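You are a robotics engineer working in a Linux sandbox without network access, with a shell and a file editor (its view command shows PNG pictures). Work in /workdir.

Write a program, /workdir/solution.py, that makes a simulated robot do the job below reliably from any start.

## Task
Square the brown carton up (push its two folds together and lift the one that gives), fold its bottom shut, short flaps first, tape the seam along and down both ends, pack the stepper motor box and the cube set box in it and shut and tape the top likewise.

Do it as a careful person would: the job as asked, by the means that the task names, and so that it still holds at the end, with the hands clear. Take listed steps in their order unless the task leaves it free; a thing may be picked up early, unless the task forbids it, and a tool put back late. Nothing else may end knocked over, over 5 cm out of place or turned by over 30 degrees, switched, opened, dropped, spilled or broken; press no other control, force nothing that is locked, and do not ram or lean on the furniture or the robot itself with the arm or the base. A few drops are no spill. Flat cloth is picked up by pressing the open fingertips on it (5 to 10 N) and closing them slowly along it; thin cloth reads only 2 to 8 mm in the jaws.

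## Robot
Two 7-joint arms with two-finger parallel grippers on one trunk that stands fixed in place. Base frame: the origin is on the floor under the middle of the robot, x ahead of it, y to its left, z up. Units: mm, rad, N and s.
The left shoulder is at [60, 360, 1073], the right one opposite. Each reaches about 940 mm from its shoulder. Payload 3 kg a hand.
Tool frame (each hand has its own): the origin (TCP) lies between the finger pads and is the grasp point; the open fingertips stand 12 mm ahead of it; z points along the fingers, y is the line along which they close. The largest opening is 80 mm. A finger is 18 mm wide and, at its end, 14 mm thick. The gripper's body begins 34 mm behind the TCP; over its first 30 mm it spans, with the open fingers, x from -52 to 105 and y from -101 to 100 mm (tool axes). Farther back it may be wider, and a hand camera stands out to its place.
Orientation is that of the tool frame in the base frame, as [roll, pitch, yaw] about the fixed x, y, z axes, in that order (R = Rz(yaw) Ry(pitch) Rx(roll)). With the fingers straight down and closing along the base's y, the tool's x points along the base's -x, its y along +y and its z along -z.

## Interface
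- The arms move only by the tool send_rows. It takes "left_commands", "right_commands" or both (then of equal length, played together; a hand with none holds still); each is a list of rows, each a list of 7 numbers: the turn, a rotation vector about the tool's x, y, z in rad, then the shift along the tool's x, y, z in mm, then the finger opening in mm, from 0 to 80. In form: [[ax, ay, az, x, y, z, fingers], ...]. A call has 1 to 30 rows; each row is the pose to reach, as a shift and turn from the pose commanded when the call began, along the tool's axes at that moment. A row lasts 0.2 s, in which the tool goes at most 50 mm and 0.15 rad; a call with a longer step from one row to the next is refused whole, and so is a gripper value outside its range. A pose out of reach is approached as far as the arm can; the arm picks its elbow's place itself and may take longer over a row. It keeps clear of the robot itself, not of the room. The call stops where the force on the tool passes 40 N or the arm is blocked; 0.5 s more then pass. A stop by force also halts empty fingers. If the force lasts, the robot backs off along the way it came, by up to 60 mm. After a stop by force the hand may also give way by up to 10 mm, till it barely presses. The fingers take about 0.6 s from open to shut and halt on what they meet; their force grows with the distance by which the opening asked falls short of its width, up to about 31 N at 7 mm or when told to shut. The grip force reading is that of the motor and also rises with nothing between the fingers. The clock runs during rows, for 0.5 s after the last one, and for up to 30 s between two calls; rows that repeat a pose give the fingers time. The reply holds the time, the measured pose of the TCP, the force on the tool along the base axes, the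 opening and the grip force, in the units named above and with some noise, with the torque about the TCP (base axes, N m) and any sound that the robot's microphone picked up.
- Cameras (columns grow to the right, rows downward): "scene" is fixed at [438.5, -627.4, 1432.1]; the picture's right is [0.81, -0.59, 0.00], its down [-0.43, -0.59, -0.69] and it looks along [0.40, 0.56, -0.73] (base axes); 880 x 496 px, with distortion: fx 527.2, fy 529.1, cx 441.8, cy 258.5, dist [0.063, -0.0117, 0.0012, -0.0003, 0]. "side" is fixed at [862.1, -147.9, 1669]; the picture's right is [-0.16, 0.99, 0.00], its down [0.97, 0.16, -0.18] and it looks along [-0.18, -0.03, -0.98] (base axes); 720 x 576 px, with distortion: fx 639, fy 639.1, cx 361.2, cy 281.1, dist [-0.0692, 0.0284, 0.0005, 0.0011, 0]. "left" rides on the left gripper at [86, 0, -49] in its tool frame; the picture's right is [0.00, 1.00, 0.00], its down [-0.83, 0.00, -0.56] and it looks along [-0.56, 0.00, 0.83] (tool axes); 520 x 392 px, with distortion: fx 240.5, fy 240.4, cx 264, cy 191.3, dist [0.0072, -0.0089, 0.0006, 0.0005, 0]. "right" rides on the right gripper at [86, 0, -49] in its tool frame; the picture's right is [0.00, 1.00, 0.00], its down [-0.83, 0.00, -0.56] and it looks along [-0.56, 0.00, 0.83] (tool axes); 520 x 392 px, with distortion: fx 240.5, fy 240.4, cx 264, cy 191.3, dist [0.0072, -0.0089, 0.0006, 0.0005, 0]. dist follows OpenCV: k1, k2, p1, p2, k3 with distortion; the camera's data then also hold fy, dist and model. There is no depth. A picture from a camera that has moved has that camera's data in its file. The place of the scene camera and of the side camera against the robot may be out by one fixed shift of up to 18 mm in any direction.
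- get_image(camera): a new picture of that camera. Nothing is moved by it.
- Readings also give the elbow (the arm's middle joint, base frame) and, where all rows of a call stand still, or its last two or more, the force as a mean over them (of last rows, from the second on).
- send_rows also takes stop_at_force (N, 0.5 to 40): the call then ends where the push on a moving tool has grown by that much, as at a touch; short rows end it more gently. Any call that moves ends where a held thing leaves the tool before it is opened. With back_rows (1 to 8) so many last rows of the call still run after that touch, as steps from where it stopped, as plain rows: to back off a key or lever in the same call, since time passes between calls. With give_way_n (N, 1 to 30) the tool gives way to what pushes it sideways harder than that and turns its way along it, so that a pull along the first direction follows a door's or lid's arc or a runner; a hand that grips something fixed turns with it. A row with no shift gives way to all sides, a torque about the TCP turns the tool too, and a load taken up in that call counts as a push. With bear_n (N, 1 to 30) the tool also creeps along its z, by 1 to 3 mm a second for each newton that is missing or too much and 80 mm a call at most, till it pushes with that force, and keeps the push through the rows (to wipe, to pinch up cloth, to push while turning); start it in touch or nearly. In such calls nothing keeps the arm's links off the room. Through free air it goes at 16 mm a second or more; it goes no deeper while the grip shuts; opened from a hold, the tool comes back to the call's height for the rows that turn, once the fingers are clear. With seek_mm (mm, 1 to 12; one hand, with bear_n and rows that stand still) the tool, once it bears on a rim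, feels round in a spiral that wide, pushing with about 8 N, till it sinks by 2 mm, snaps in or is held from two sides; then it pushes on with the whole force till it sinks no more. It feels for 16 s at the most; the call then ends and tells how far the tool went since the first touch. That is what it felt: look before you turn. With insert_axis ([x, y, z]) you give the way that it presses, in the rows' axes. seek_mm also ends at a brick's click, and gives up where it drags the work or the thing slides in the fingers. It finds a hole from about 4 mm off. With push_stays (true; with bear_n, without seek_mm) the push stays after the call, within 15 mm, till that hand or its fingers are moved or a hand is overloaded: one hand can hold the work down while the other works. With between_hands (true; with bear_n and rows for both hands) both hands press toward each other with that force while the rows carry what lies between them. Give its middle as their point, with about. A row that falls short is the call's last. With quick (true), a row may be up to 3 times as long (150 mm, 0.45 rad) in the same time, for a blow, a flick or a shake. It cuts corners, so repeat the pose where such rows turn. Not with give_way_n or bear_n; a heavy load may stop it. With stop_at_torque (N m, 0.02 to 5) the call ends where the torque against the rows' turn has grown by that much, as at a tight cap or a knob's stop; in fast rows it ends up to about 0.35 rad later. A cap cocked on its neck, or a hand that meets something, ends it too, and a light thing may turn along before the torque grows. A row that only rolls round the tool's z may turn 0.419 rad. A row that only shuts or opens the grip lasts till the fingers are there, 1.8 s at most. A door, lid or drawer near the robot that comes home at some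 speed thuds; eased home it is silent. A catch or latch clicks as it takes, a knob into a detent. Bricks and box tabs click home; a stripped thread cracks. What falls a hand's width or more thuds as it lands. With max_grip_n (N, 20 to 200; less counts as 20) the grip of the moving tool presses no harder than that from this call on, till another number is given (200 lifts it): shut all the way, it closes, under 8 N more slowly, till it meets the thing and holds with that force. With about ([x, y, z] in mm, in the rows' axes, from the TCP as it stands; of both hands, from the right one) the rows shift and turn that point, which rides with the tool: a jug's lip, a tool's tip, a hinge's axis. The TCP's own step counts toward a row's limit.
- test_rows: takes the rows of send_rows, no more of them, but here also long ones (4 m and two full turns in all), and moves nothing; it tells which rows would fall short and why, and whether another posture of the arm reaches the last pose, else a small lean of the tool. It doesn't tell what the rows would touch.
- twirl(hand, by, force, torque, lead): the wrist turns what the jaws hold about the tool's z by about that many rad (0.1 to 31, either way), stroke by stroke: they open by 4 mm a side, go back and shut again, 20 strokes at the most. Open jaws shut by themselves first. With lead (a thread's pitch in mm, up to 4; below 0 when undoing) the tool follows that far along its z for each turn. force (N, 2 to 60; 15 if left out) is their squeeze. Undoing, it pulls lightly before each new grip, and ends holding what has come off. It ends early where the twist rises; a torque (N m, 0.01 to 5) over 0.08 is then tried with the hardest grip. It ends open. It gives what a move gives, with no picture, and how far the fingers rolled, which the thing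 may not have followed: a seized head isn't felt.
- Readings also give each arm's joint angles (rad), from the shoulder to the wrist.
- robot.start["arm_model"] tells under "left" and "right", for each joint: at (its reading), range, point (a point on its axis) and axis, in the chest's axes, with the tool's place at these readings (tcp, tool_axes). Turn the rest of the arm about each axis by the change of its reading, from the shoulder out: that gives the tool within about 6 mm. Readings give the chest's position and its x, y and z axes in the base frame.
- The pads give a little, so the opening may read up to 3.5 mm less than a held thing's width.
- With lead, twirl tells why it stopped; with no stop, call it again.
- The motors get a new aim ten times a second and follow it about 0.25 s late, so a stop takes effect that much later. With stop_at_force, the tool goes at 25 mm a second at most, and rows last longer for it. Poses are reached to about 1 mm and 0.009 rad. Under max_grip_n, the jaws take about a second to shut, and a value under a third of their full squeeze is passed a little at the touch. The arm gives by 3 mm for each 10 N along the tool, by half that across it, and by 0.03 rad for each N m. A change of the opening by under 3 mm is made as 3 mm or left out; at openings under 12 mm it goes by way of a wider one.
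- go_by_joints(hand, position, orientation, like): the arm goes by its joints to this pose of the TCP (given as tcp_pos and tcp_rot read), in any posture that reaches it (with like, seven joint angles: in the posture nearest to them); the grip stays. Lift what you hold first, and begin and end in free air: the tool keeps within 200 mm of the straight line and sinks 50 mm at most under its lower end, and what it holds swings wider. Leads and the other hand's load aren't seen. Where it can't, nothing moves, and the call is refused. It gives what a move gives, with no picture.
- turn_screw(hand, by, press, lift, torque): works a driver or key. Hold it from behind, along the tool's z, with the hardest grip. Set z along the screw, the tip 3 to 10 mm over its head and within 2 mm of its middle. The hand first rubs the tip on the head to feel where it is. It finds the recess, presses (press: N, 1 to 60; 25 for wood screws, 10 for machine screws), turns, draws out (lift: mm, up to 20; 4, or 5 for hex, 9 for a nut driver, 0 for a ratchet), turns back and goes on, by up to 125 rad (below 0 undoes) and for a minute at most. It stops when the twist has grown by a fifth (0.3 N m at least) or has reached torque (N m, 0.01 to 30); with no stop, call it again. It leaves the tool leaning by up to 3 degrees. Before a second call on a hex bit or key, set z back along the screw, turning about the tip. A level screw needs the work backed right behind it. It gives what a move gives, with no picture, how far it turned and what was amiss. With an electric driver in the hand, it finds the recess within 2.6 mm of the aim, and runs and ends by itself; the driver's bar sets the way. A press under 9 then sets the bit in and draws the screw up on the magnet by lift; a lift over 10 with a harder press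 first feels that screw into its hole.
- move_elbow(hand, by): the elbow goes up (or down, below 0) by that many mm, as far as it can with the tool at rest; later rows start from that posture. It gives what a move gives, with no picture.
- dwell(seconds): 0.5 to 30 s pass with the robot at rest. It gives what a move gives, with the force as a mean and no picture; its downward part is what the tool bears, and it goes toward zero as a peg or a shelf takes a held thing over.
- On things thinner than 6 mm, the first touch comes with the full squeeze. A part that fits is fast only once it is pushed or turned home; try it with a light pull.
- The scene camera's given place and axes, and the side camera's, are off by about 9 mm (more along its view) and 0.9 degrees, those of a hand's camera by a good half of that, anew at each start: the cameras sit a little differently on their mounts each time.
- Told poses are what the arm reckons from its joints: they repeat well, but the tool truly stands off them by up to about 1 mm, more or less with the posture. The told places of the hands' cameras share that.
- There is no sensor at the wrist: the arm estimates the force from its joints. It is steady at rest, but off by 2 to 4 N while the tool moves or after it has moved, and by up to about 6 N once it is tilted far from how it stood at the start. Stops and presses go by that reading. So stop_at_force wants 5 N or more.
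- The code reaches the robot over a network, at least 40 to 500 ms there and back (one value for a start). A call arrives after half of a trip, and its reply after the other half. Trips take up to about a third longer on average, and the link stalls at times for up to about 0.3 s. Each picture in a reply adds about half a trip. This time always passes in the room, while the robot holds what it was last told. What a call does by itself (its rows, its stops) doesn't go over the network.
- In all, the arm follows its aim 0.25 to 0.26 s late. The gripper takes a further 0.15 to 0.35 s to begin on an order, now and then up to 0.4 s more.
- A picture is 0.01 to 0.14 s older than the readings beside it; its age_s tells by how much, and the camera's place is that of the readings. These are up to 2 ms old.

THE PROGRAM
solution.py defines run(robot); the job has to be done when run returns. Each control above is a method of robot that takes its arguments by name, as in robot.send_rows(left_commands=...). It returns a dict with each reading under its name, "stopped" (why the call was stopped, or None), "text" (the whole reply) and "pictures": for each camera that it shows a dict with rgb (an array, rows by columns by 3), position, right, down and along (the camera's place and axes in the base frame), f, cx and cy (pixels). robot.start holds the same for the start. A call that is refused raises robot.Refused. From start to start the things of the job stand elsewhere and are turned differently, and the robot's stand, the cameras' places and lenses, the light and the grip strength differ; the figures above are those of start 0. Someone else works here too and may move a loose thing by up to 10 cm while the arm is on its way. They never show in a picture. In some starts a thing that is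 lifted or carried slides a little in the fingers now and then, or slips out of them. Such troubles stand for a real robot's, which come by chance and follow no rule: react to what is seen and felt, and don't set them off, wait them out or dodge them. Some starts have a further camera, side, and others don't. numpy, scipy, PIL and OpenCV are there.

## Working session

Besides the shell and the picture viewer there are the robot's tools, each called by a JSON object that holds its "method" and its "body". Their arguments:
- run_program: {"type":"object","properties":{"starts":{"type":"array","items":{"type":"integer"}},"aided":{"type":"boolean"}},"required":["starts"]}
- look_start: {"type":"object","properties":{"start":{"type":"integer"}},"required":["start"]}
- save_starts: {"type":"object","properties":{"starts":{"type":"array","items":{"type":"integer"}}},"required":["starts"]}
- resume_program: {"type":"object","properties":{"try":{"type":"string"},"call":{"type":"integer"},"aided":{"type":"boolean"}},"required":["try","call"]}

Start 0 reads:
time: 0.0
left_tcp_pos: [667.4, 157.4, 1057.7]
left_tcp_rot: [-3.141, 0.001, 3.142]
left_contact_force: [0.0, 0.0, 0.0]
left_wrist_torque: [0.0, 0.0, 0.0]
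left_opening: 79.9
left_grasp_force: 0.1
left_joint angles: [0.227, 0.29, 0.106, 1.719, -0.033, 1.133, 0.344]
left_elbow: [223.0, 313.0, 1352.0]
right_tcp_pos: [503.1, -266.6, 982.0]
right_tcp_rot: [3.141, -0.002, 3.141]
right_contact_force: [0.0, 0.0, 0.0]
right_wrist_torque: [0.0, 0.0, 0.0]
right_opening: 79.9
right_grasp_force: 0.1
right_joint angles: [0.108, -0.155, 0.099, 2.499, 0.021, 0.799, 0.192]
right_elbow: [91.2, -347.9, 1398.0]
chest position: [-0.0, 0.0, 1072.9]
chest axes: [[1.0, 0.0, 0.0], [0.0, 1.0, 0.0], [0.0, 0.0, 1.0]]
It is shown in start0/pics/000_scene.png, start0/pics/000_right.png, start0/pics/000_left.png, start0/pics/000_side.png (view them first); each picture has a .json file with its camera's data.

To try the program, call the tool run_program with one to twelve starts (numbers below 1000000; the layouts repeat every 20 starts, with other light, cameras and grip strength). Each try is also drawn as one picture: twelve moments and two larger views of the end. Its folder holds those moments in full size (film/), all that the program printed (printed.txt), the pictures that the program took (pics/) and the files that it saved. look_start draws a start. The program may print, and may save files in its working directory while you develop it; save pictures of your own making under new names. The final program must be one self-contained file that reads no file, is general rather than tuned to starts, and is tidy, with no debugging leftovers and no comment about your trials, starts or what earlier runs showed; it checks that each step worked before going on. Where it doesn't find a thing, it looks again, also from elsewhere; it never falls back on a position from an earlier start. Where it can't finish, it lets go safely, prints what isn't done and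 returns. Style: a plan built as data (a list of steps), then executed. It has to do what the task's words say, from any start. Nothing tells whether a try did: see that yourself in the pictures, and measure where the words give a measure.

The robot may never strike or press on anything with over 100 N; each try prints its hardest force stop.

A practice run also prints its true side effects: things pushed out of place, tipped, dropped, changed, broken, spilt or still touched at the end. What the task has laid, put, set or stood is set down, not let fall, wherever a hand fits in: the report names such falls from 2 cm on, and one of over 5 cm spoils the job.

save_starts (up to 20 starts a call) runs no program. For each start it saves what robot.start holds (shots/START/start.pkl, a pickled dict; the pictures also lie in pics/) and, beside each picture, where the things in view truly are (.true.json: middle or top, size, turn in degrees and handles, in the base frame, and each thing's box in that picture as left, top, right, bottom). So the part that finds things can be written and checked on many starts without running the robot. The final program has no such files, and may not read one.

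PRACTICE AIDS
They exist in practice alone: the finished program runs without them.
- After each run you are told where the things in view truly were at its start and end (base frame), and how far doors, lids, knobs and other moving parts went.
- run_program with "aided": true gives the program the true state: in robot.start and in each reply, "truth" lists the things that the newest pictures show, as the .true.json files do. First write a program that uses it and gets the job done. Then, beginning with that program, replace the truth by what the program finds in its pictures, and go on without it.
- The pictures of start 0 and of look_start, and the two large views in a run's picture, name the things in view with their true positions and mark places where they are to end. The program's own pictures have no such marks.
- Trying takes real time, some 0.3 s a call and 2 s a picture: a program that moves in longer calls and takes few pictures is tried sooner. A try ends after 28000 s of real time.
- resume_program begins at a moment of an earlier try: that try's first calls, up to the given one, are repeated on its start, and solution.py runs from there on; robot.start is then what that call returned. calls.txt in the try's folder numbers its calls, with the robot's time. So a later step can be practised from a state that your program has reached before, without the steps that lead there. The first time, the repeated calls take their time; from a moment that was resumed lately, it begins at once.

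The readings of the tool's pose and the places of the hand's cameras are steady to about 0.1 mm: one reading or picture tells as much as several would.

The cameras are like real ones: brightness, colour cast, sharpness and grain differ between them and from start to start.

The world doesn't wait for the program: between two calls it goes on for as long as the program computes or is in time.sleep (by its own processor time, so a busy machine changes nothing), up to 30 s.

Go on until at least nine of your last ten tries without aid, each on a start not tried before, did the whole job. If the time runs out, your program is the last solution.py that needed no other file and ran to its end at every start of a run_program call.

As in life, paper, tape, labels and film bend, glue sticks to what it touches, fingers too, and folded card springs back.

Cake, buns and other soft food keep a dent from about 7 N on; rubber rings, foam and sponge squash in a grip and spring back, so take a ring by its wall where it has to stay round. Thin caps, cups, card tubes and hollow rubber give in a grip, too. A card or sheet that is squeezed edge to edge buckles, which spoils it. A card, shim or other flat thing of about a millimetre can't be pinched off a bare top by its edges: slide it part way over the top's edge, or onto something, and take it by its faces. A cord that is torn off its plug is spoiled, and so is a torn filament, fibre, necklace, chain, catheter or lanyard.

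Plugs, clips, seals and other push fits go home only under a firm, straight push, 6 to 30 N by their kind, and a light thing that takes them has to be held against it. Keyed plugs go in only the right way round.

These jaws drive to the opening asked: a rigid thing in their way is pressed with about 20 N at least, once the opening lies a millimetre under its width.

```bash
cd /workdir; ls -laR . | head -60; nproc; free -g; python3 -V; cat start0/pics/*.json
```

```text
.:
total 16
drwxr-xr-x  4 agent agent 4096 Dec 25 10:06 .
drwxr-xr-x 22 root  root  4096 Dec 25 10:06 ..
drwxr-xr-x  2 agent agent 4096 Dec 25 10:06 pics
drwxr-xr-x  3 agent agent 4096 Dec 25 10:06 start0

./pics:
total 8
drwxr-xr-x 2 agent agent 4096 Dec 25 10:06 .
drwxr-xr-x 4 agent agent 4096 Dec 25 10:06 ..

./start0:
total 12
drwxr-xr-x 3 agent agent 4096 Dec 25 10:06 .
drwxr-xr-x 4 agent agent 4096 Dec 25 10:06 ..
drwxr-xr-x 2 agent agent 4096 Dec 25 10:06 pics

./start0/pics:
total 1696
drwxr-xr-x 2 agent agent   4096 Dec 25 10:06 .
drwxr-xr-x 3 agent agent   4096 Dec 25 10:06 ..
-rw-r--r-- 1 agent agent    272 Jan  1  1970 000_left.json
-rw-r--r-- 1 agent agent 235764 Jan  1  1970 000_left.png
-rw-r--r-- 1 agent agent    273 Jan  1  1970 000_right.json
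-rw-r--r-- 1 agent agent 262981 Jan  1  1970 000_right.png
-rw-r--r-- 1 agent agent    273 Jan  1  1970 000_scene.json
-rw-r--r-- 1 agent agent 580062 Jan  1  1970 000_scene.png
-rw-r--r-- 1 agent agent    275 Jan  1  1970 000_side.json
-rw-r--r-- 1 agent agent 625204 Jan  1  1970 000_side.png
2
               total        used        free      shared  buff/cache   available
Mem:               3           0           3           0           0           3
Swap:              0           0           0
Python 3.13.15
{"position": [581.2, 156.8, 1106.1], "right": [0.0007, 1.0, -0.0017], "down": [0.8259, 0.0004, 0.5638], "along": [0.5638, -0.0018, -0.8259], "f": 240.5, "cx": 264.0, "cy": 191.3, "fy": 240.4, "dist": [0.0072, -0.0089, 0.0006, 0.0005, 0], "model": "radial", "age_s": 0.027}{"position": [417.0, -266.5, 1031.7], "right": [0.0003, 1.0, -0.0016], "down": [0.8277, 0.0006, 0.5611], "along": [0.5611, -0.0015, -0.8277], "f": 240.5, "cx": 264.0, "cy": 191.3, "fy": 240.4, "dist": [0.0072, -0.0089, 0.0006, 0.0005, 0], "model": "radial", "age_s": 0.034}{"position": [438.5, -627.4, 1432.1], "right": [0.8086, -0.5883, 0.0], "down": [-0.4275, -0.5876, -0.687], "along": [0.4042, 0.5556, -0.7266], "f": 527.2, "cx": 441.8, "cy": 258.5, "fy": 529.1, "dist": [0.063, -0.0117, 0.0012, -0.0003, 0], "model": "radial", "age_s": 0.05}{"position": [862.1, -147.9, 1669.0], "right": [-0.1644, 0.9864, 0.0], "down": [0.9703, 0.1617, -0.1797], "along": [-0.1772, -0.0295, -0.9837], "f": 639.0, "cx": 361.2, "cy": 281.1, "fy": 639.1, "dist": [-0.0692, 0.0284, 0.0005, 0.0011, 0], "model": "radial", "age_s": 0.054}
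```

View /workdir/start0/pics/000_scene.png

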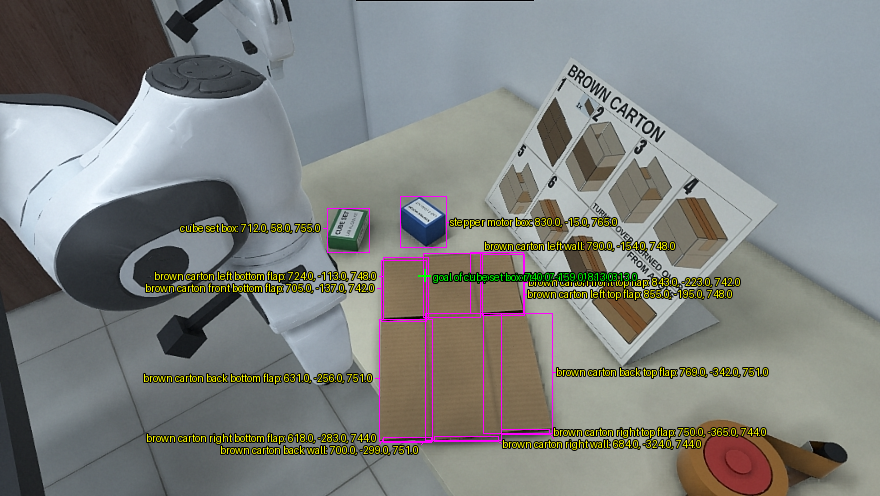

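View /workdir/start0/pics/000_side.png

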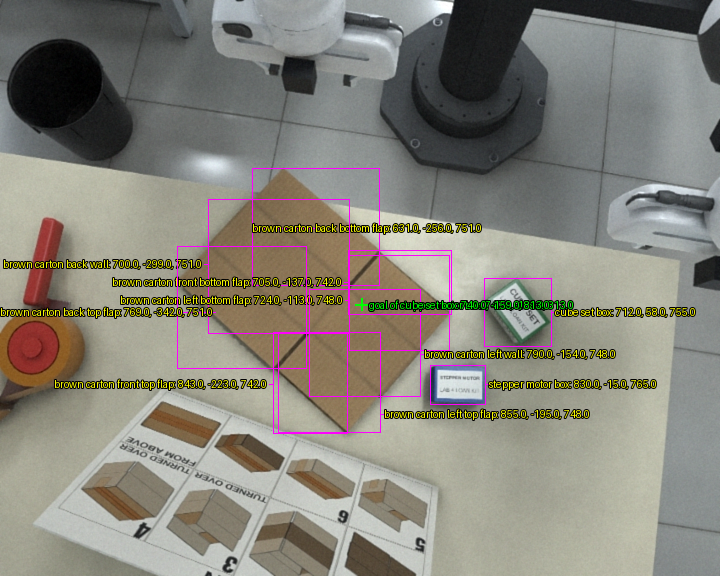

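View /workdir/start0/pics/000_left.png

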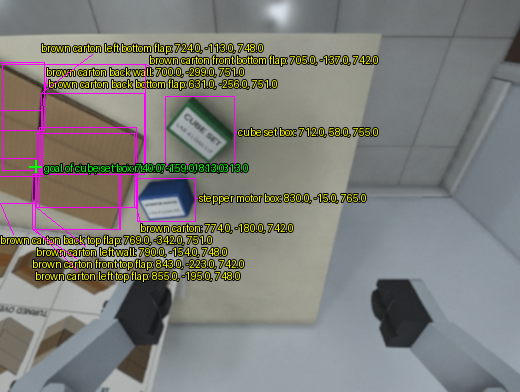

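View /workdir/start0/pics/000_right.png

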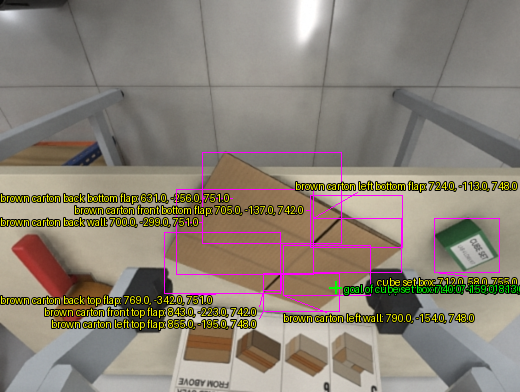

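{"method": "save_starts", "body": {"starts": [0,1,2,3,4,5,6,7,8,9,10,11,12,13,14,15,16,17,18,19]}}

```text
shots/0: start.pkl, pics/000_scene.true.json, pics/000_right.true.json, pics/000_left.true.json, pics/000_side.true.json
shots/1: start.pkl, pics/000_scene.true.json, pics/000_right.true.json, pics/000_left.true.json, pics/000_side.true.json
shots/2: start.pkl, pics/000_scene.true.json, pics/000_right.true.json, pics/000_left.true.json, pics/000_side.true.json
shots/3: start.pkl, pics/000_scene.true.json, pics/000_right.true.json, pics/000_left.true.json, pics/000_side.true.json
shots/4: start.pkl, pics/000_scene.true.json, pics/000_right.true.json, pics/000_left.true.json, pics/000_side.true.json
shots/5: start.pkl, pics/000_scene.true.json, pics/000_right.true.json, pics/000_left.true.json, pics/000_side.true.json
shots/6: start.pkl, pics/000_scene.true.json, pics/000_right.true.json, pics/000_left.true.json, pics/000_side.true.json
shots/7: start.pkl, pics/000_scene.true.json, pics/000_right.true.json, pics/000_left.true.json, pics/000_side.true.json
shots/8: start.pkl, pics/000_scene.true.json, pics/000_right.true.json, pics/000_left.true.json, pics/000_side.true.json
shots/9: start.pkl, pics/000_scene.true.json, pics/000_right.true.json, pics/000_left.true.json, pics/000_side.true.json
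shots/10: start.pkl, pics/000_scene.true.json, pics/000_right.true.json, pics/000_left.true.json, pics/000_side.true.json
shots/11: start.pkl, pics/000_scene.true.json, pics/000_right.true.json, pics/000_left.true.json, pics/000_side.true.json
shots/12: start.pkl, pics/000_scene.true.json, pics/000_right.true.json, pics/000_left.true.json, pics/000_side.true.json
shots/13: start.pkl, pics/000_scene.true.json, pics/000_right.true.json, pics/000_left.true.json, pics/000_side.true.json
shots/14: start.pkl, pics/000_scene.true.json, pics/000_right.true.json, pics/000_left.true.json, pics/000_side.true.json
shots/15: start.pkl, pics/000_scene.true.json, pics/000_right.true.json, pics/000_left.true.json, pics/000_side.true.json
shots/16: start.pkl, pics/000_scene.true.json, pics/000_right.true.json, pics/000_left.true.json, pics/000_side.true.json
shots/17: start.pkl, pics/000_scene.true.json, pics/000_right.true.json, pics/000_left.true.json, pics/000_side.true.json
shots/18: start.pkl, pics/000_scene.true.json, pics/000_right.true.json, pics/000_left.true.json, pics/000_side.true.json
shots/19: start.pkl, pics/000_scene.true.json, pics/000_right.true.json, pics/000_left.true.json, pics/000_side.true.json
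```

```bash
cd /workdir; ls shots/0 shots/0/pics; cat shots/0/pics/000_scene.true.json; echo; cat shots/0/pics/000_side.true.json; python3 -c "
import pickle
d=pickle.load(open('shots/0/start.pkl','rb'))
for k,v in d.items():
    if k=='pictures':
        for c,p in v.items(): print(c,{a:(b if a!='rgb' else b.shape) for a,b in p.items()})
    else: print(k,v)
"; pip list 2>/dev/null; which gcc g++ cc
```

```text
shots/0:
pics
start.pkl

shots/0/pics:
000_left.json
000_left.png
000_left.true.json
000_right.json
000_right.png
000_right.true.json
000_scene.json
000_scene.png
000_scene.true.json
000_side.json
000_side.png
000_side.true.json
{"time_s": 0.0, "things": [{"name": "brown carton", "centre": [774.0, -180.0, 742.0], "size": [200.0, 91.0, 4.0], "yaw": -122.0, "tilt": 0, "foot_top_z": [740.0, 743.0]}, {"name": "stepper motor box", "centre": [830.0, -15.0, 765.0], "size": [70.0, 50.0, 50.0], "yaw": 98.0, "tilt": 0, "foot_top_z": [740.0, 790.0], "box": [400, 196, 446, 247]}, {"name": "brown carton inside", "top": [740.0, -159.0, 813.0], "size": [188.0, 128.0], "yaw": -122.0}, {"name": "cube set box", "centre": [712.0, 58.0, 755.0], "size": [80.0, 55.0, 30.0], "yaw": 45.0, "tilt": 0, "foot_top_z": [740.0, 770.0], "box": [327, 208, 369, 252]}, {"name": "brown carton back bottom flap", "centre": [631.0, -256.0, 751.0], "handles": [[590.0, -269.0, 751.0]], "moves": "turns", "axis": [-0.53, -0.85, 0.0], "pivot": [661.0, -275.0, 751.0], "now": 0.0, "shut_open": [90.0, 0.0], "box": [379, 319, 432, 441]}, {"name": "brown carton right bottom flap", "centre": [618.0, -283.0, 744.0], "handles": [[607.0, -250.0, 743.0]], "moves": "turns", "axis": [0.53, 0.85, -0.03], "pivot": [648.0, -302.0, 744.0], "now": -0.0, "shut_open": [90.0, 0.0], "box": [383, 437, 431, 442]}, {"name": "brown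 carton right wall", "centre": [684.0, -324.0, 744.0], "moves": "turns", "axis": [-0.85, 0.53, 0.0], "pivot": [721.0, -265.0, 743.0], "now": 2.0, "shut_open": [90.0, 0.0], "box": [434, 436, 498, 441]}, {"name": "brown carton back wall", "centre": [700.0, -299.0, 751.0], "moves": "turns", "axis": [-0.85, 0.53, 0.0], "pivot": [647.0, -384.0, 749.0], "now": 178.0, "shut_open": [90.0, 0.0], "box": [425, 313, 501, 440]}, {"name": "brown carton front bottom flap", "centre": [705.0, -137.0, 742.0], "handles": [[699.0, -95.0, 742.0]], "moves": "turns", "axis": [0.53, 0.85, 0.0], "pivot": [735.0, -156.0, 742.0], "now": 0.0, "shut_open": [90.0, 0.0], "box": [381, 260, 426, 321]}, {"name": "brown carton left bottom flap", "centre": [724.0, -113.0, 748.0], "handles": [[689.0, -118.0, 749.0]], "moves": "turns", "axis": [-0.53, -0.85, 0.03], "pivot": [754.0, -132.0, 748.0], "now": 0.0, "shut_open": [90.0, 0.0], "box": [383, 257, 428, 319]}, {"name": "brown carton right top flap", "centre": [750.0, -365.0, 744.0], "handles": [[773.0, -380.0, 744.0]], "moves": "turns", "axis": [-0.53, -0.85, 0.03], "pivot": [719.0, -346.0, 744.0], "now": -0.0, "shut_open": [90.0, 0.0], "box": [501, 429, 549, 434]}, {"name": "brown carton back top flap", "centre": [769.0, -342.0, 751.0], "handles": [[792.0, -356.0, 751.0]], "moves": "turns", "axis": [0.53, 0.85, 0.0], "pivot": [739.0, -323.0, 751.0], "now": 0.0, "shut_open": [90.0, 0.0], "box": [483, 313, 552, 433]}, {"name": "brown carton left wall", "centre": [790.0, -154.0, 748.0], "moves": "turns", "axis": [-0.85, 0.53, 0.0], "pivot": [753.0, -214.0, 749.0], "now": 2.0, "shut_open": [90.0, 0.0], "box": [423, 253, 480, 317]}, {"name": "brown carton front top flap", "centre": [843.0, -223.0, 742.0], "handles": [[866.0, -237.0, 742.0]], "moves": "turns",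 "axis": [-0.53, -0.85, 0.0], "pivot": [812.0, -204.0, 742.0], "now": 0.0, "shut_open": [90.0, 0.0], "box": [482, 254, 524, 315]}, {"name": "brown carton left top flap", "centre": [855.0, -195.0, 748.0], "handles": [[878.0, -210.0, 748.0]], "moves": "turns", "axis": [0.53, 0.85, -0.03], "pivot": [825.0, -176.0, 748.0], "now": 0.0, "shut_open": [90.0, 0.0], "box": [470, 252, 523, 313]}]}
{"time_s": 0.0, "things": [{"name": "brown carton", "centre": [774.0, -180.0, 742.0], "size": [200.0, 91.0, 4.0], "yaw": -122.0, "tilt": 0, "foot_top_z": [740.0, 743.0]}, {"name": "stepper motor box", "centre": [830.0, -15.0, 765.0], "size": [70.0, 50.0, 50.0], "yaw": 98.0, "tilt": 0, "foot_top_z": [740.0, 790.0], "box": [430, 365, 485, 404]}, {"name": "brown carton inside", "top": [740.0, -159.0, 813.0], "size": [188.0, 128.0], "yaw": -122.0}, {"name": "cube set box", "centre": [712.0, 58.0, 755.0], "size": [80.0, 55.0, 30.0], "yaw": 45.0, "tilt": 0, "foot_top_z": [740.0, 770.0], "box": [484, 278, 551, 346]}, {"name": "brown carton back bottom flap", "centre": [631.0, -256.0, 751.0], "handles": [[590.0, -269.0, 751.0]], "moves": "turns", "axis": [-0.53, -0.85, 0.0], "pivot": [661.0, -275.0, 751.0], "now": 0.0, "shut_open": [90.0, 0.0], "box": [252, 168, 379, 285]}, {"name": "brown carton right bottom flap", "centre": [618.0, -283.0, 744.0], "handles": [[607.0, -250.0, 743.0]], "moves": "turns", "axis": [0.53, 0.85, -0.03], "pivot": [648.0, -302.0, 744.0], "now": -0.0, "shut_open": [90.0, 0.0]}, {"name": "brown carton right wall", "centre": [684.0, -324.0, 744.0], "moves": "turns", "axis": [-0.85, 0.53, 0.0], "pivot": [721.0, -265.0, 743.0], "now": 2.0, "shut_open": [90.0, 0.0]}, {"name": "brown carton back wall", "centre": [700.0, -299.0, 751.0], "moves": "turns", "axis": [-0.85, 0.53, 0.0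], "pivot": [647.0, -384.0, 749.0], "now": 178.0, "shut_open": [90.0, 0.0], "box": [208, 199, 349, 333]}, {"name": "brown carton front bottom flap", "centre": [705.0, -137.0, 742.0], "handles": [[699.0, -95.0, 742.0]], "moves": "turns", "axis": [0.53, 0.85, 0.0], "pivot": [735.0, -156.0, 742.0], "now": 0.0, "shut_open": [90.0, 0.0], "box": [348, 250, 451, 314]}, {"name": "brown carton left bottom flap", "centre": [724.0, -113.0, 748.0], "handles": [[689.0, -118.0, 749.0]], "moves": "turns", "axis": [-0.53, -0.85, 0.03], "pivot": [754.0, -132.0, 748.0], "now": 0.0, "shut_open": [90.0, 0.0], "box": [349, 255, 449, 350]}, {"name": "brown carton right top flap", "centre": [750.0, -365.0, 744.0], "handles": [[773.0, -380.0, 744.0]], "moves": "turns", "axis": [-0.53, -0.85, 0.03], "pivot": [719.0, -346.0, 744.0], "now": -0.0, "shut_open": [90.0, 0.0]}, {"name": "brown carton back top flap", "centre": [769.0, -342.0, 751.0], "handles": [[792.0, -356.0, 751.0]], "moves": "turns", "axis": [0.53, 0.85, 0.0], "pivot": [739.0, -323.0, 751.0], "now": 0.0, "shut_open": [90.0, 0.0], "box": [177, 246, 306, 368]}, {"name": "brown carton left wall", "centre": [790.0, -154.0, 748.0], "moves": "turns", "axis": [-0.85, 0.53, 0.0], "pivot": [753.0, -214.0, 749.0], "now": 2.0, "shut_open": [90.0, 0.0], "box": [309, 289, 420, 396]}, {"name": "brown carton front top flap", "centre": [843.0, -223.0, 742.0], "handles": [[866.0, -237.0, 742.0]], "moves": "turns", "axis": [-0.53, -0.85, 0.0], "pivot": [812.0, -204.0, 742.0], "now": 0.0, "shut_open": [90.0, 0.0], "box": [273, 332, 347, 433]}, {"name": "brown carton left top flap", "centre": [855.0, -195.0, 748.0], "handles": [[878.0, -210.0, 748.0]], "moves": "turns", "axis": [0.53, 0.85, -0.03], "pivot": [825.0, -176.0, 748.0], "now": 0.0, "shut_open":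 [90.0, 0.0], "box": [278, 332, 380, 432]}]}stopped None
text time: 0.0
left_tcp_pos: [667.4, 157.4, 1057.7]
left_tcp_rot: [-3.141, 0.001, 3.142]
left_contact_force: [0.0, 0.0, 0.0]
left_wrist_torque: [0.0, 0.0, 0.0]
left_opening: 79.9
left_grasp_force: 0.1
left_joint angles: [0.227, 0.29, 0.106, 1.719, -0.033, 1.133, 0.344]
left_elbow: [223.0, 313.0, 1352.0]
right_tcp_pos: [503.1, -266.6, 982.0]
right_tcp_rot: [3.141, -0.002, 3.141]
right_contact_force: [0.0, 0.0, 0.0]
right_wrist_torque: [0.0, 0.0, 0.0]
right_opening: 79.9
right_grasp_force: 0.1
right_joint angles: [0.108, -0.155, 0.099, 2.499, 0.021, 0.799, 0.192]
right_elbow: [91.2, -347.9, 1398.0]
chest position: [-0.0, 0.0, 1072.9]
chest axes: [[1.0, 0.0, 0.0], [0.0, 1.0, 0.0], [0.0, 0.0, 1.0]]
time 0.0
left_tcp_pos [667.4, 157.4, 1057.7]
left_tcp_rot [-3.141, 0.001, 3.142]
left_contact_force [0.0, 0.0, 0.0]
left_wrist_torque [0.0, 0.0, 0.0]
left_opening 79.9
left_grasp_force 0.1
left_joint angles [0.227, 0.29, 0.106, 1.719, -0.033, 1.133, 0.344]
left_elbow [223.0, 313.0, 1352.0]
right_tcp_pos [503.1, -266.6, 982.0]
right_tcp_rot [3.141, -0.002, 3.141]
right_contact_force [0.0, 0.0, 0.0]
right_wrist_torque [0.0, 0.0, 0.0]
right_opening 79.9
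right_grasp_force 0.1
right_joint angles [0.108, -0.155, 0.099, 2.499, 0.021, 0.799, 0.192]
right_elbow [91.2, -347.9, 1398.0]
chest position [-0.0, 0.0, 1072.9]
chest axes [[1.0, 0.0, 0.0], [0.0, 1.0, 0.0], [0.0, 0.0, 1.0]]
scene {'position': array([ 438.5, -627.4, 1432.1]), 'right': array([ 0.8086, -0.5883,  0.    ]), 'down': array([-0.4275, -0.5876, -0.687 ]), 'along': array([ 0.4042,  0.5556, -0.7266]), 'f': 527.2, 'cx': 441.8, 'cy': 258.5, 'fy': 529.1, 'dist': array([ 0.063 , -0.0117,  0.0012, -0.0003,  0.    ]), 'model': 'radial', 'age_s': 0.05, 'rgb': (496, 880, 3)}
right {'position': array([ 417. , -266.5, 1031.7]), 'right': array([ 3.0e-04,  1.0e+00, -1.6e-03]), 'down': array([8.277e-01, 6.000e-04, 5.611e-01]), 'along': array([ 0.5611, -0.0015, -0.8277]), 'f': 240.5, 'cx': 264.0, 'cy': 191.3, 'fy': 240.4, 'dist': array([ 0.0072, -0.0089,  0.0006,  0.0005,  0.    ]), 'model': 'radial', 'age_s': 0.034, 'rgb': (392, 520, 3)}
left {'position': array([ 581.2,  156.8, 1106.1]), 'right': array([ 7.0e-04,  1.0e+00, -1.7e-03]), 'down': array([8.259e-01, 4.000e-04, 5.638e-01]), 'along': array([ 0.5638, -0.0018, -0.8259]), 'f': 240.5, 'cx': 264.0, 'cy': 191.3, 'fy': 240.4, 'dist': array([ 0.0072, -0.0089,  0.0006,  0.0005,  0.    ]), 'model': 'radial', 'age_s': 0.027, 'rgb': (392, 520, 3)}
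side {'position': array([ 862.1, -147.9, 1669. ]), 'right': array([-0.1644,  0.9864,  0.    ]), 'down': array([ 0.9703,  0.1617, -0.1797]), 'along': array([-0.1772, -0.0295, -0.9837]), 'f': 639.0, 'cx': 361.2, 'cy': 281.1, 'fy': 639.1, 'dist': array([-0.0692,  0.0284,  0.0005,  0.0011,  0.    ]), 'model': 'radial', 'age_s': 0.054, 'rgb': (576, 720, 3)}
arm_model {'left': {'at': [0.22672, 0.29025, 0.10716, 1.71897, -0.03368, 1.13237, 0.34331], 'range': [[-2.86234, 2.86234], [-1.72788, 1.72788], [-2.86234, 2.86234], [0.10472, 3.03687], [-2.86234, 2.86234], [-0.57596, 3.12414], [-3.64774, 2.07694]], 'point': [[60.0, 360.0, 0.0], [60.0, 360.0, 0.0], [148.1, 339.7, 302.8], [222.7, 313.4, 279.3], [584.1, 187.0, 191.7], [584.1, 187.0, 191.7], [667.1, 157.3, 84.8]], 'axis': [[0.0, 0.0, -1.0], [0.2248, 0.9744, 0.0], [-0.2788, 0.0643, -0.9582], [0.3233, 0.9458, -0.0306], [-0.8532, 0.3054, 0.4228], [0.3369, 0.9415, -0.0001], [-0.0017, 0.0008, 1.0]], 'slides': [False, False, False, False, False, False, False], 'tcp': [667.3, 157.2, -15.2], 'tool_axes': [[-1.0, 0.0003, -0.0017], [0.0003, 1.0, -0.0008], [0.0017, -0.0008, -1.0]]}, 'right': {'at': [0.10804, -0.15621, 0.09983, 2.49879, 0.02147, 0.79971, 0.19129], 'range': [[-2.86234, 2.86234], [-1.72788, 1.72788], [-2.86234, 2.86234], [0.10472, 3.03687], [-2.86234, 2.86234], [-0.57596, 3.12414], [-3.64774, 2.07694]], 'point': [[60.0, -360.0, 0.0], [60.0, -360.0, 0.0], [11.1, -365.3, 312.2], [90.9, -348.4, 324.9], [417.0, -283.3, 116.0], [417.0, -283.3, 116.0], [503.3, -266.6, 8.9]], 'axis': [[0.0, 0.0, 1.0], [-0.1078, 0.9942, 0.0], [-0.1546, -0.0168, 0.9878], [-0.2052, 0.9786, -0.0155], [0.703, 0.1363, -0.698], [-0.1905, 0.9817, -0.0001], [-0.0014, -0.0004, -1.0]], 'slides': [False, False, False, False, False, False, False], 'tcp': [503.1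, -266.6, -91.1], 'tool_axes': [[-1.0, -0.0003, 0.0014], [-0.0003, 1.0, -0.0004], [-0.0014, -0.0004, -1.0]]}}which: no gcc in (/usr/local/sbin:/usr/local/bin:/usr/sbin:/usr/bin:/sbin:/bin)
which: no g++ in (/usr/local/sbin:/usr/local/bin:/usr/sbin:/usr/bin:/sbin:/bin)
which: no cc in (/usr/local/sbin:/usr/local/bin:/usr/sbin:/usr/bin:/sbin:/bin)
```

```bash
cd /workdir; mkdir -p tmp; python3 -c "
import pickle, numpy as np, json
from PIL import Image, ImageDraw
ims=[]
for s in range(20):
    d=pickle.load(open(f'shots/{s}/start.pkl','rb'))
    print(s, list(d['pictures'].keys()), d['left_tcp_pos'], d['right_tcp_pos'], d['chest position'], d['arm_model']['left']['point'][0], d['pictures']['scene']['position'])
    im=Image.fromarray(d['pictures']['scene']['rgb']); ImageDraw.Draw(im).text((5,5),str(s),fill=(255,255,0)); ims.append(im)
for k in range(5):
    W=Image.new('RGB',(1760,992))
    for i in range(4):
        W.paste(ims[k*4+i],((i%2)*880,(i//2)*496))
    W.save(f'tmp/m{k}.png')
for s in range(20):
    seen={}
    for c in ['scene','side','left','right']:
        try: t=json.load(open(f'shots/{s}/pics/000_{c}.true.json'))
        except: continue
        for x in t['things']: seen[x['name']]=x
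    print(s)
    for n,x in seen.items():
        if 'flap' in n or 'wall' in n: continue
        print('   ',n,{k:v for k,v in x.items() if k not in('name','box')})
"; python3 -c "
import importlib
for m in ['mujoco','matplotlib','skimage','sklearn','torch','numba','scipy','cv2','numpy']:
    try: print(m, importlib.import_module(m).__version__)
    except Exception as e: print(m,'no')
"
```

```text
0 ['scene', 'right', 'left', 'side'] [667.4, 157.4, 1057.7] [503.1, -266.6, 982.0] [-0.0, 0.0, 1072.9] [60.0, 360.0, 0.0] [ 438.5 -627.4 1432.1]
1 ['scene', 'right', 'left', 'side'] [658.9, 154.6, 1023.9] [509.0, -243.6, 1049.2] [-0.0, 0.0, 1073.1] [60.0, 360.0, 0.0] [ 452.2 -695.5 1456.8]
2 ['scene', 'right', 'left', 'side'] [506.7, 252.1, 992.7] [594.0, -262.6, 1076.4] [0.2, 0.0, 1072.9] [60.0, 360.0, 0.0] [  92.5 -166.1 1503.7]
3 ['scene', 'right', 'left', 'side'] [655.3, 187.0, 1053.2] [444.7, -330.1, 1067.0] [0.2, 0.2, 1073.0] [60.0, 360.0, 0.0] [ 447.4 -772.5 1323.7]
4 ['scene', 'right', 'left', 'side'] [484.4, 201.9, 1067.2] [549.8, -277.1, 1025.7] [0.0, -0.1, 1073.0] [60.0, 360.0, 0.0] [ 543.6  380.  1594.8]
5 ['scene', 'right', 'left', 'side'] [590.5, 157.3, 1000.3] [473.2, -240.5, 1061.7] [0.1, -0.1, 1072.9] [60.0, 360.0, 0.0] [ 452.  -776.2 1796.6]
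6 ['scene', 'right', 'left', 'side'] [480.3, 700.8, 972.6] [550.2, -230.0, 1046.3] [-0.1, -0.1, 1073.0] [60.0, 360.0, 0.0] [ 291.2  740.9 1631.8]
7 ['scene', 'right', 'left', 'side'] [615.6, 251.3, 987.8] [578.1, -310.2, 999.2] [-0.0, 0.0, 1072.9] [60.0, 360.0, 0.0] [ 562.6 -726.7 1321.2]
8 ['scene', 'right', 'left', 'side'] [520.8, 228.8, 1057.7] [524.0, -266.1, 1062.1] [-0.1, -0.1, 1072.9] [60.0, 360.0, 0.0] [ 605.6  448.  1569.4]
9 ['scene', 'right', 'left', 'side'] [403.7, 601.1, 984.4] [428.0, -306.9, 1023.5] [0.1, -0.0, 1072.9] [60.0, 360.0, 0.0] [ 261.1  896.9 1930.5]
10 ['scene', 'right', 'left', 'side'] [546.0, 234.8, 976.9] [614.7, -217.4, 1073.4] [-0.0, 0.0, 1072.9] [60.0, 360.0, 0.0] [ 356.  -623.3 1372.1]
11 ['scene', 'right', 'left', 'side'] [538.9, 302.8, 1003.9] [497.5, -228.1, 1056.4] [-0.1, 0.1, 1073.0] [60.0, 360.0, 0.0] [ 680.7 -480.1 1539.9]
12 ['scene', 'right', 'left', 'side'] [546.6, 231.7, 1053.8] [478.4, -260.7, 987.1] [-0.1, -0.1, 1073.1] [60.0, 360.0, 0.0] [ 238.9 -858.4 1588.1]
13 ['scene', 'right', 'left', 'side'] [606.8, 133.5, 976.3] [483.0, -331.0, 973.8] [-0.1, 0.0, 1073.1] [60.0, 360.0, 0.0] [ 268.2 -987.5 1614.8]
14 ['scene', 'right', 'left', 'side'] [480.6, 69.2, 1013.9] [514.1, -453.0, 1076.4] [-0.0, -0.2, 1073.0] [60.0, 360.0, 0.0] [ 577.9 -879.7 1441.6]
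15 ['scene', 'right', 'left', 'side'] [528.9, 223.0, 979.3] [616.4, -171.0, 981.4] [-0.2, 0.0, 1073.0] [60.0, 360.0, 0.0] [1056.8 -519.7 1517.7]
16 ['scene', 'right', 'left', 'side'] [517.6, 139.5, 1043.6] [466.8, -322.0, 1055.6] [0.1, -0.0, 1073.0] [60.0, 360.0, 0.0] [ 407.9 -909.6 1774.7]
17 ['scene', 'right', 'left', 'side'] [554.3, 241.4, 1057.5] [512.8, -312.2, 1014.7] [-0.1, -0.0, 1073.1] [60.0, 360.0, 0.0] [ 607.2  615.7 1350.1]
18 ['scene', 'right', 'left', 'side'] [655.1, 174.6, 1075.0] [464.7, -218.9, 1000.5] [-0.0, -0.0, 1073.0] [60.0, 360.0, 0.0] [ 225.6 -807.1 1755. ]
19 ['scene', 'right', 'left', 'side'] [572.1, 161.2, 994.9] [483.4, -400.8, 1049.5] [0.1, 0.1, 1072.8] [60.0, 360.0, 0.0] [ 500.1 -728.3 1434.7]
0
    brown carton {'centre': [774.0, -180.0, 742.0], 'size': [200.0, 91.0, 4.0], 'yaw': -122.0, 'tilt': 0, 'foot_top_z': [740.0, 743.0]}
    stepper motor box {'centre': [830.0, -15.0, 765.0], 'size': [70.0, 50.0, 50.0], 'yaw': 98.0, 'tilt': 0, 'foot_top_z': [740.0, 790.0]}
    brown carton inside {'top': [740.0, -159.0, 813.0], 'size': [188.0, 128.0], 'yaw': -122.0}
    cube set box {'centre': [712.0, 58.0, 755.0], 'size': [80.0, 55.0, 30.0], 'yaw': 45.0, 'tilt': 0, 'foot_top_z': [740.0, 770.0]}
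1
    brown carton {'centre': [758.0, -189.0, 742.0], 'size': [200.0, 91.0, 4.0], 'yaw': -104.0, 'tilt': 0, 'foot_top_z': [740.0, 743.0]}
    stepper motor box {'centre': [805.0, -9.0, 765.0], 'size': [70.0, 50.0, 50.0], 'yaw': 178.0, 'tilt': 0, 'foot_top_z': [740.0, 790.0]}
    brown carton inside {'top': [719.0, -180.0, 813.0], 'size': [188.0, 128.0], 'yaw': -104.0}
    cube set box {'centre': [835.0, 150.0, 755.0], 'size': [80.0, 55.0, 30.0], 'yaw': 9.0, 'tilt': 0, 'foot_top_z': [740.0, 770.0]}
2
    brown carton {'centre': [746.0, -30.0, 742.0], 'size': [200.0, 91.0, 4.0], 'yaw': 93.0, 'tilt': 0, 'foot_top_z': [740.0, 743.0]}
    stepper motor box {'centre': [495.0, 16.0, 765.0], 'size': [70.0, 50.0, 50.0], 'yaw': 171.0, 'tilt': 0, 'foot_top_z': [740.0, 790.0]}
    brown carton inside {'top': [786.0, -28.0, 813.0], 'size': [188.0, 128.0], 'yaw': 93.0}
    cube set box {'centre': [430.0, 235.0, 755.0], 'size': [80.0, 55.0, 30.0], 'yaw': -102.0, 'tilt': 0, 'foot_top_z': [740.0, 770.0]}
    carton leaflet {'centre': [772.0, 395.0, 873.0], 'size': [420.0, 193.0, 265.0], 'yaw': 1.0, 'tilt': 0, 'foot_top_z': [740.0, 1005.0]}
3
    brown carton {'centre': [709.0, -204.0, 742.0], 'size': [200.0, 91.0, 4.0], 'yaw': -66.0, 'tilt': 0, 'foot_top_z': [740.0, 743.0]}
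    stepper motor box {'centre': [837.0, 6.0, 765.0], 'size': [70.0, 50.0, 50.0], 'yaw': -178.0, 'tilt': 0, 'foot_top_z': [740.0, 790.0]}
    brown carton inside {'top': [673.0, -220.0, 813.0], 'size': [188.0, 128.0], 'yaw': -66.0}
    cube set box {'centre': [739.0, -8.0, 755.0], 'size': [80.0, 55.0, 30.0], 'yaw': -96.0, 'tilt': 0, 'foot_top_z': [740.0, 770.0]}
4
    brown carton {'centre': [761.0, -119.0, 742.0], 'size': [200.0, 91.0, 4.0], 'yaw': -106.0, 'tilt': 0, 'foot_top_z': [740.0, 743.0]}
    stepper motor box {'centre': [909.0, 163.0, 765.0], 'size': [70.0, 50.0, 50.0], 'yaw': 34.0, 'tilt': 0, 'foot_top_z': [740.0, 790.0]}
    brown carton inside {'top': [723.0, -108.0, 813.0], 'size': [188.0, 128.0], 'yaw': -106.0}
    cube set box {'centre': [679.0, 76.0, 755.0], 'size': [80.0, 55.0, 30.0], 'yaw': -87.0, 'tilt': 0, 'foot_top_z': [740.0, 770.0]}
    red tape gun {'centre': [804.0, -451.0, 769.0], 'size': [307.0, 125.0, 58.0], 'yaw': 4.0, 'tilt': 0, 'foot_top_z': [740.0, 798.0], 'handles': [[712.0, -475.0, 769.0]]}
5
    brown carton {'centre': [723.0, -180.0, 742.0], 'size': [200.0, 91.0, 4.0], 'yaw': -98.0, 'tilt': 0, 'foot_top_z': [740.0, 743.0]}
    stepper motor box {'centre': [770.0, -10.0, 765.0], 'size': [70.0, 50.0, 50.0], 'yaw': 113.0, 'tilt': 0, 'foot_top_z': [740.0, 790.0]}
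    brown carton inside {'top': [683.0, -174.0, 813.0], 'size': [188.0, 128.0], 'yaw': -98.0}
    cube set box {'centre': [680.0, 98.0, 755.0], 'size': [80.0, 55.0, 30.0], 'yaw': 0.0, 'tilt': 0, 'foot_top_z': [740.0, 770.0]}
6
    brown carton {'centre': [767.0, -137.0, 742.0], 'size': [200.0, 91.0, 4.0], 'yaw': -105.0, 'tilt': 0, 'foot_top_z': [740.0, 743.0]}
    stepper motor box {'centre': [932.0, 153.0, 765.0], 'size': [70.0, 50.0, 50.0], 'yaw': 69.0, 'tilt': 0, 'foot_top_z': [740.0, 790.0]}
    brown carton inside {'top': [729.0, -127.0, 813.0], 'size': [188.0, 128.0], 'yaw': -105.0}
    cube set box {'centre': [739.0, 56.0, 755.0], 'size': [80.0, 55.0, 30.0], 'yaw': 32.0, 'tilt': 0, 'foot_top_z': [740.0, 770.0]}
7
    brown carton {'centre': [757.0, -136.0, 742.0], 'size': [200.0, 91.0, 4.0], 'yaw': -91.0, 'tilt': 0, 'foot_top_z': [740.0, 743.0]}
    stepper motor box {'centre': [874.0, 112.0, 765.0], 'size': [70.0, 50.0, 50.0], 'yaw': 76.0, 'tilt': 0, 'foot_top_z': [740.0, 790.0]}
    brown carton inside {'top': [718.0, -135.0, 813.0], 'size': [188.0, 128.0], 'yaw': -91.0}
    cube set box {'centre': [721.0, 61.0, 755.0], 'size': [80.0, 55.0, 30.0], 'yaw': 60.0, 'tilt': 0, 'foot_top_z': [740.0, 770.0]}
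    red tape gun {'centre': [827.0, -550.0, 769.0], 'size': [307.0, 125.0, 58.0], 'yaw': 20.0, 'tilt': 0, 'foot_top_z': [740.0, 798.0], 'handles': [[746.0, -598.0, 769.0]]}
8
    stepper motor box {'centre': [889.0, 99.0, 765.0], 'size': [70.0, 50.0, 50.0], 'yaw': 68.0, 'tilt': 0, 'foot_top_z': [740.0, 790.0]}
    brown carton inside {'top': [755.0, -138.0, 813.0], 'size': [188.0, 128.0], 'yaw': 119.0}
    cube set box {'centre': [817.0, 210.0, 755.0], 'size': [80.0, 55.0, 30.0], 'yaw': -45.0, 'tilt': 0, 'foot_top_z': [740.0, 770.0]}
    red tape gun {'centre': [760.0, -493.0, 769.0], 'size': [307.0, 125.0, 58.0], 'yaw': 22.0, 'tilt': 0, 'foot_top_z': [740.0, 798.0], 'handles': [[681.0, -545.0, 769.0]]}
9
    brown carton {'centre': [684.0, -207.0, 742.0], 'size': [200.0, 91.0, 4.0], 'yaw': -76.0, 'tilt': 0, 'foot_top_z': [740.0, 743.0]}
    stepper motor box {'centre': [628.0, -1.0, 765.0], 'size': [70.0, 50.0, 50.0], 'yaw': 151.0, 'tilt': 0, 'foot_top_z': [740.0, 790.0]}
    brown carton inside {'top': [646.0, -216.0, 813.0], 'size': [188.0, 128.0], 'yaw': -76.0}
    cube set box {'centre': [816.0, 277.0, 755.0], 'size': [80.0, 55.0, 30.0], 'yaw': -24.0, 'tilt': 0, 'foot_top_z': [740.0, 770.0]}
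10
    brown carton {'centre': [744.0, -113.0, 742.0], 'size': [200.0, 91.0, 4.0], 'yaw': -119.0, 'tilt': 0, 'foot_top_z': [740.0, 743.0]}
    stepper motor box {'centre': [759.0, 201.0, 765.0], 'size': [70.0, 50.0, 50.0], 'yaw': 37.0, 'tilt': 0, 'foot_top_z': [740.0, 790.0]}
    brown carton inside {'top': [710.0, -93.0, 813.0], 'size': [188.0, 128.0], 'yaw': -119.0}
    cube set box {'centre': [782.0, 96.0, 755.0], 'size': [80.0, 55.0, 30.0], 'yaw': 37.0, 'tilt': 0, 'foot_top_z': [740.0, 770.0]}
11
    brown carton {'centre': [728.0, -37.0, 742.0], 'size': [200.0, 91.0, 4.0], 'yaw': -101.0, 'tilt': 0, 'foot_top_z': [740.0, 743.0]}
    stepper motor box {'centre': [777.0, 125.0, 765.0], 'size': [70.0, 50.0, 50.0], 'yaw': 148.0, 'tilt': 0, 'foot_top_z': [740.0, 790.0]}
    brown carton inside {'top': [689.0, -29.0, 813.0], 'size': [188.0, 128.0], 'yaw': -101.0}
    cube set box {'centre': [738.0, 232.0, 755.0], 'size': [80.0, 55.0, 30.0], 'yaw': -112.0, 'tilt': 0, 'foot_top_z': [740.0, 770.0]}
    red tape gun {'centre': [739.0, -426.0, 769.0], 'size': [307.0, 125.0, 58.0], 'yaw': 11.0, 'tilt': 0, 'foot_top_z': [740.0, 798.0], 'handles': [[651.0, -461.0, 769.0]]}
12
    brown carton {'centre': [686.0, -72.0, 742.0], 'size': [200.0, 91.0, 4.0], 'yaw': -63.0, 'tilt': 0, 'foot_top_z': [740.0, 743.0]}
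    stepper motor box {'centre': [896.0, -38.0, 765.0], 'size': [70.0, 50.0, 50.0], 'yaw': -93.0, 'tilt': 0, 'foot_top_z': [740.0, 790.0]}
    brown carton inside {'top': [650.0, -89.0, 813.0], 'size': [188.0, 128.0], 'yaw': -63.0}
    cube set box {'centre': [822.0, 106.0, 755.0], 'size': [80.0, 55.0, 30.0], 'yaw': 92.0, 'tilt': 0, 'foot_top_z': [740.0, 770.0]}
13
    brown carton {'centre': [782.0, -232.0, 742.0], 'size': [200.0, 91.0, 4.0], 'yaw': -112.0, 'tilt': 0, 'foot_top_z': [740.0, 743.0]}
    stepper motor box {'centre': [784.0, 151.0, 765.0], 'size': [70.0, 50.0, 50.0], 'yaw': 9.0, 'tilt': 0, 'foot_top_z': [740.0, 790.0]}
    brown carton inside {'top': [745.0, -217.0, 813.0], 'size': [188.0, 128.0], 'yaw': -112.0}
    cube set box {'centre': [754.0, 25.0, 755.0], 'size': [80.0, 55.0, 30.0], 'yaw': -82.0, 'tilt': 0, 'foot_top_z': [740.0, 770.0]}
14
    brown carton {'centre': [755.0, -320.0, 742.0], 'size': [200.0, 91.0, 4.0], 'yaw': -83.0, 'tilt': 0, 'foot_top_z': [740.0, 743.0]}
    stepper motor box {'centre': [873.0, -94.0, 765.0], 'size': [70.0, 50.0, 50.0], 'yaw': -151.0, 'tilt': 0, 'foot_top_z': [740.0, 790.0]}
    brown carton inside {'top': [715.0, -325.0, 813.0], 'size': [188.0, 128.0], 'yaw': -83.0}
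    cube set box {'centre': [748.0, -68.0, 755.0], 'size': [80.0, 55.0, 30.0], 'yaw': 29.0, 'tilt': 0, 'foot_top_z': [740.0, 770.0]}
15
    brown carton {'centre': [693.0, -51.0, 742.0], 'size': [200.0, 91.0, 4.0], 'yaw': -97.0, 'tilt': 0, 'foot_top_z': [740.0, 743.0]}
    stepper motor box {'centre': [727.0, 267.0, 765.0], 'size': [70.0, 50.0, 50.0], 'yaw': -92.0, 'tilt': 0, 'foot_top_z': [740.0, 790.0]}
    brown carton inside {'top': [653.0, -46.0, 813.0], 'size': [188.0, 128.0], 'yaw': -97.0}
    cube set box {'centre': [880.0, 78.0, 755.0], 'size': [80.0, 55.0, 30.0], 'yaw': 52.0, 'tilt': 0, 'foot_top_z': [740.0, 770.0]}
16
    brown carton {'centre': [710.0, -251.0, 742.0], 'size': [200.0, 91.0, 4.0], 'yaw': -114.0, 'tilt': 0, 'foot_top_z': [740.0, 743.0]}
    stepper motor box {'centre': [708.0, 118.0, 765.0], 'size': [70.0, 50.0, 50.0], 'yaw': 153.0, 'tilt': 0, 'foot_top_z': [740.0, 790.0]}
    brown carton inside {'top': [674.0, -235.0, 813.0], 'size': [188.0, 128.0], 'yaw': -114.0}
    cube set box {'centre': [814.0, -73.0, 755.0], 'size': [80.0, 55.0, 30.0], 'yaw': 6.0, 'tilt': 0, 'foot_top_z': [740.0, 770.0]}
17
    brown carton {'centre': [668.0, -116.0, 742.0], 'size': [200.0, 91.0, 4.0], 'yaw': -62.0, 'tilt': 0, 'foot_top_z': [740.0, 743.0]}
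    stepper motor box {'centre': [823.0, 44.0, 765.0], 'size': [70.0, 50.0, 50.0], 'yaw': -159.0, 'tilt': 0, 'foot_top_z': [740.0, 790.0]}
    brown carton inside {'top': [633.0, -135.0, 813.0], 'size': [188.0, 128.0], 'yaw': -62.0}
    cube set box {'centre': [776.0, 192.0, 755.0], 'size': [80.0, 55.0, 30.0], 'yaw': 139.0, 'tilt': 0, 'foot_top_z': [740.0, 770.0]}
18
    brown carton {'centre': [707.0, -183.0, 742.0], 'size': [200.0, 91.0, 4.0], 'yaw': -89.0, 'tilt': 0, 'foot_top_z': [740.0, 743.0]}
    stepper motor box {'centre': [700.0, -24.0, 765.0], 'size': [70.0, 50.0, 50.0], 'yaw': -25.0, 'tilt': 0, 'foot_top_z': [740.0, 790.0]}
    brown carton inside {'top': [667.0, -184.0, 813.0], 'size': [188.0, 128.0], 'yaw': -89.0}
    cube set box {'centre': [859.0, 204.0, 755.0], 'size': [80.0, 55.0, 30.0], 'yaw': -65.0, 'tilt': 0, 'foot_top_z': [740.0, 770.0]}
19
    brown carton {'centre': [746.0, -254.0, 742.0], 'size': [200.0, 91.0, 4.0], 'yaw': -89.0, 'tilt': 0, 'foot_top_z': [740.0, 743.0]}
    stepper motor box {'centre': [733.0, -12.0, 765.0], 'size': [70.0, 50.0, 50.0], 'yaw': 77.0, 'tilt': 0, 'foot_top_z': [740.0, 790.0]}
    brown carton inside {'top': [706.0, -254.0, 813.0], 'size': [188.0, 128.0], 'yaw': -89.0}
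    cube set box {'centre': [632.0, 69.0, 755.0], 'size': [80.0, 55.0, 30.0], 'yaw': 104.0, 'tilt': 0, 'foot_top_z': [740.0, 770.0]}
    red tape gun {'centre': [744.0, -586.0, 769.0], 'size': [307.0, 125.0, 58.0], 'yaw': 10.0, 'tilt': 0, 'foot_top_z': [740.0, 798.0], 'handles': [[655.0, -619.0, 769.0]]}
mujoco 3.10.0
matplotlib no
skimage no
sklearn no
torch no
numba no
scipy 1.16.1
cv2 4.12.0
numpy 2.3.5
```

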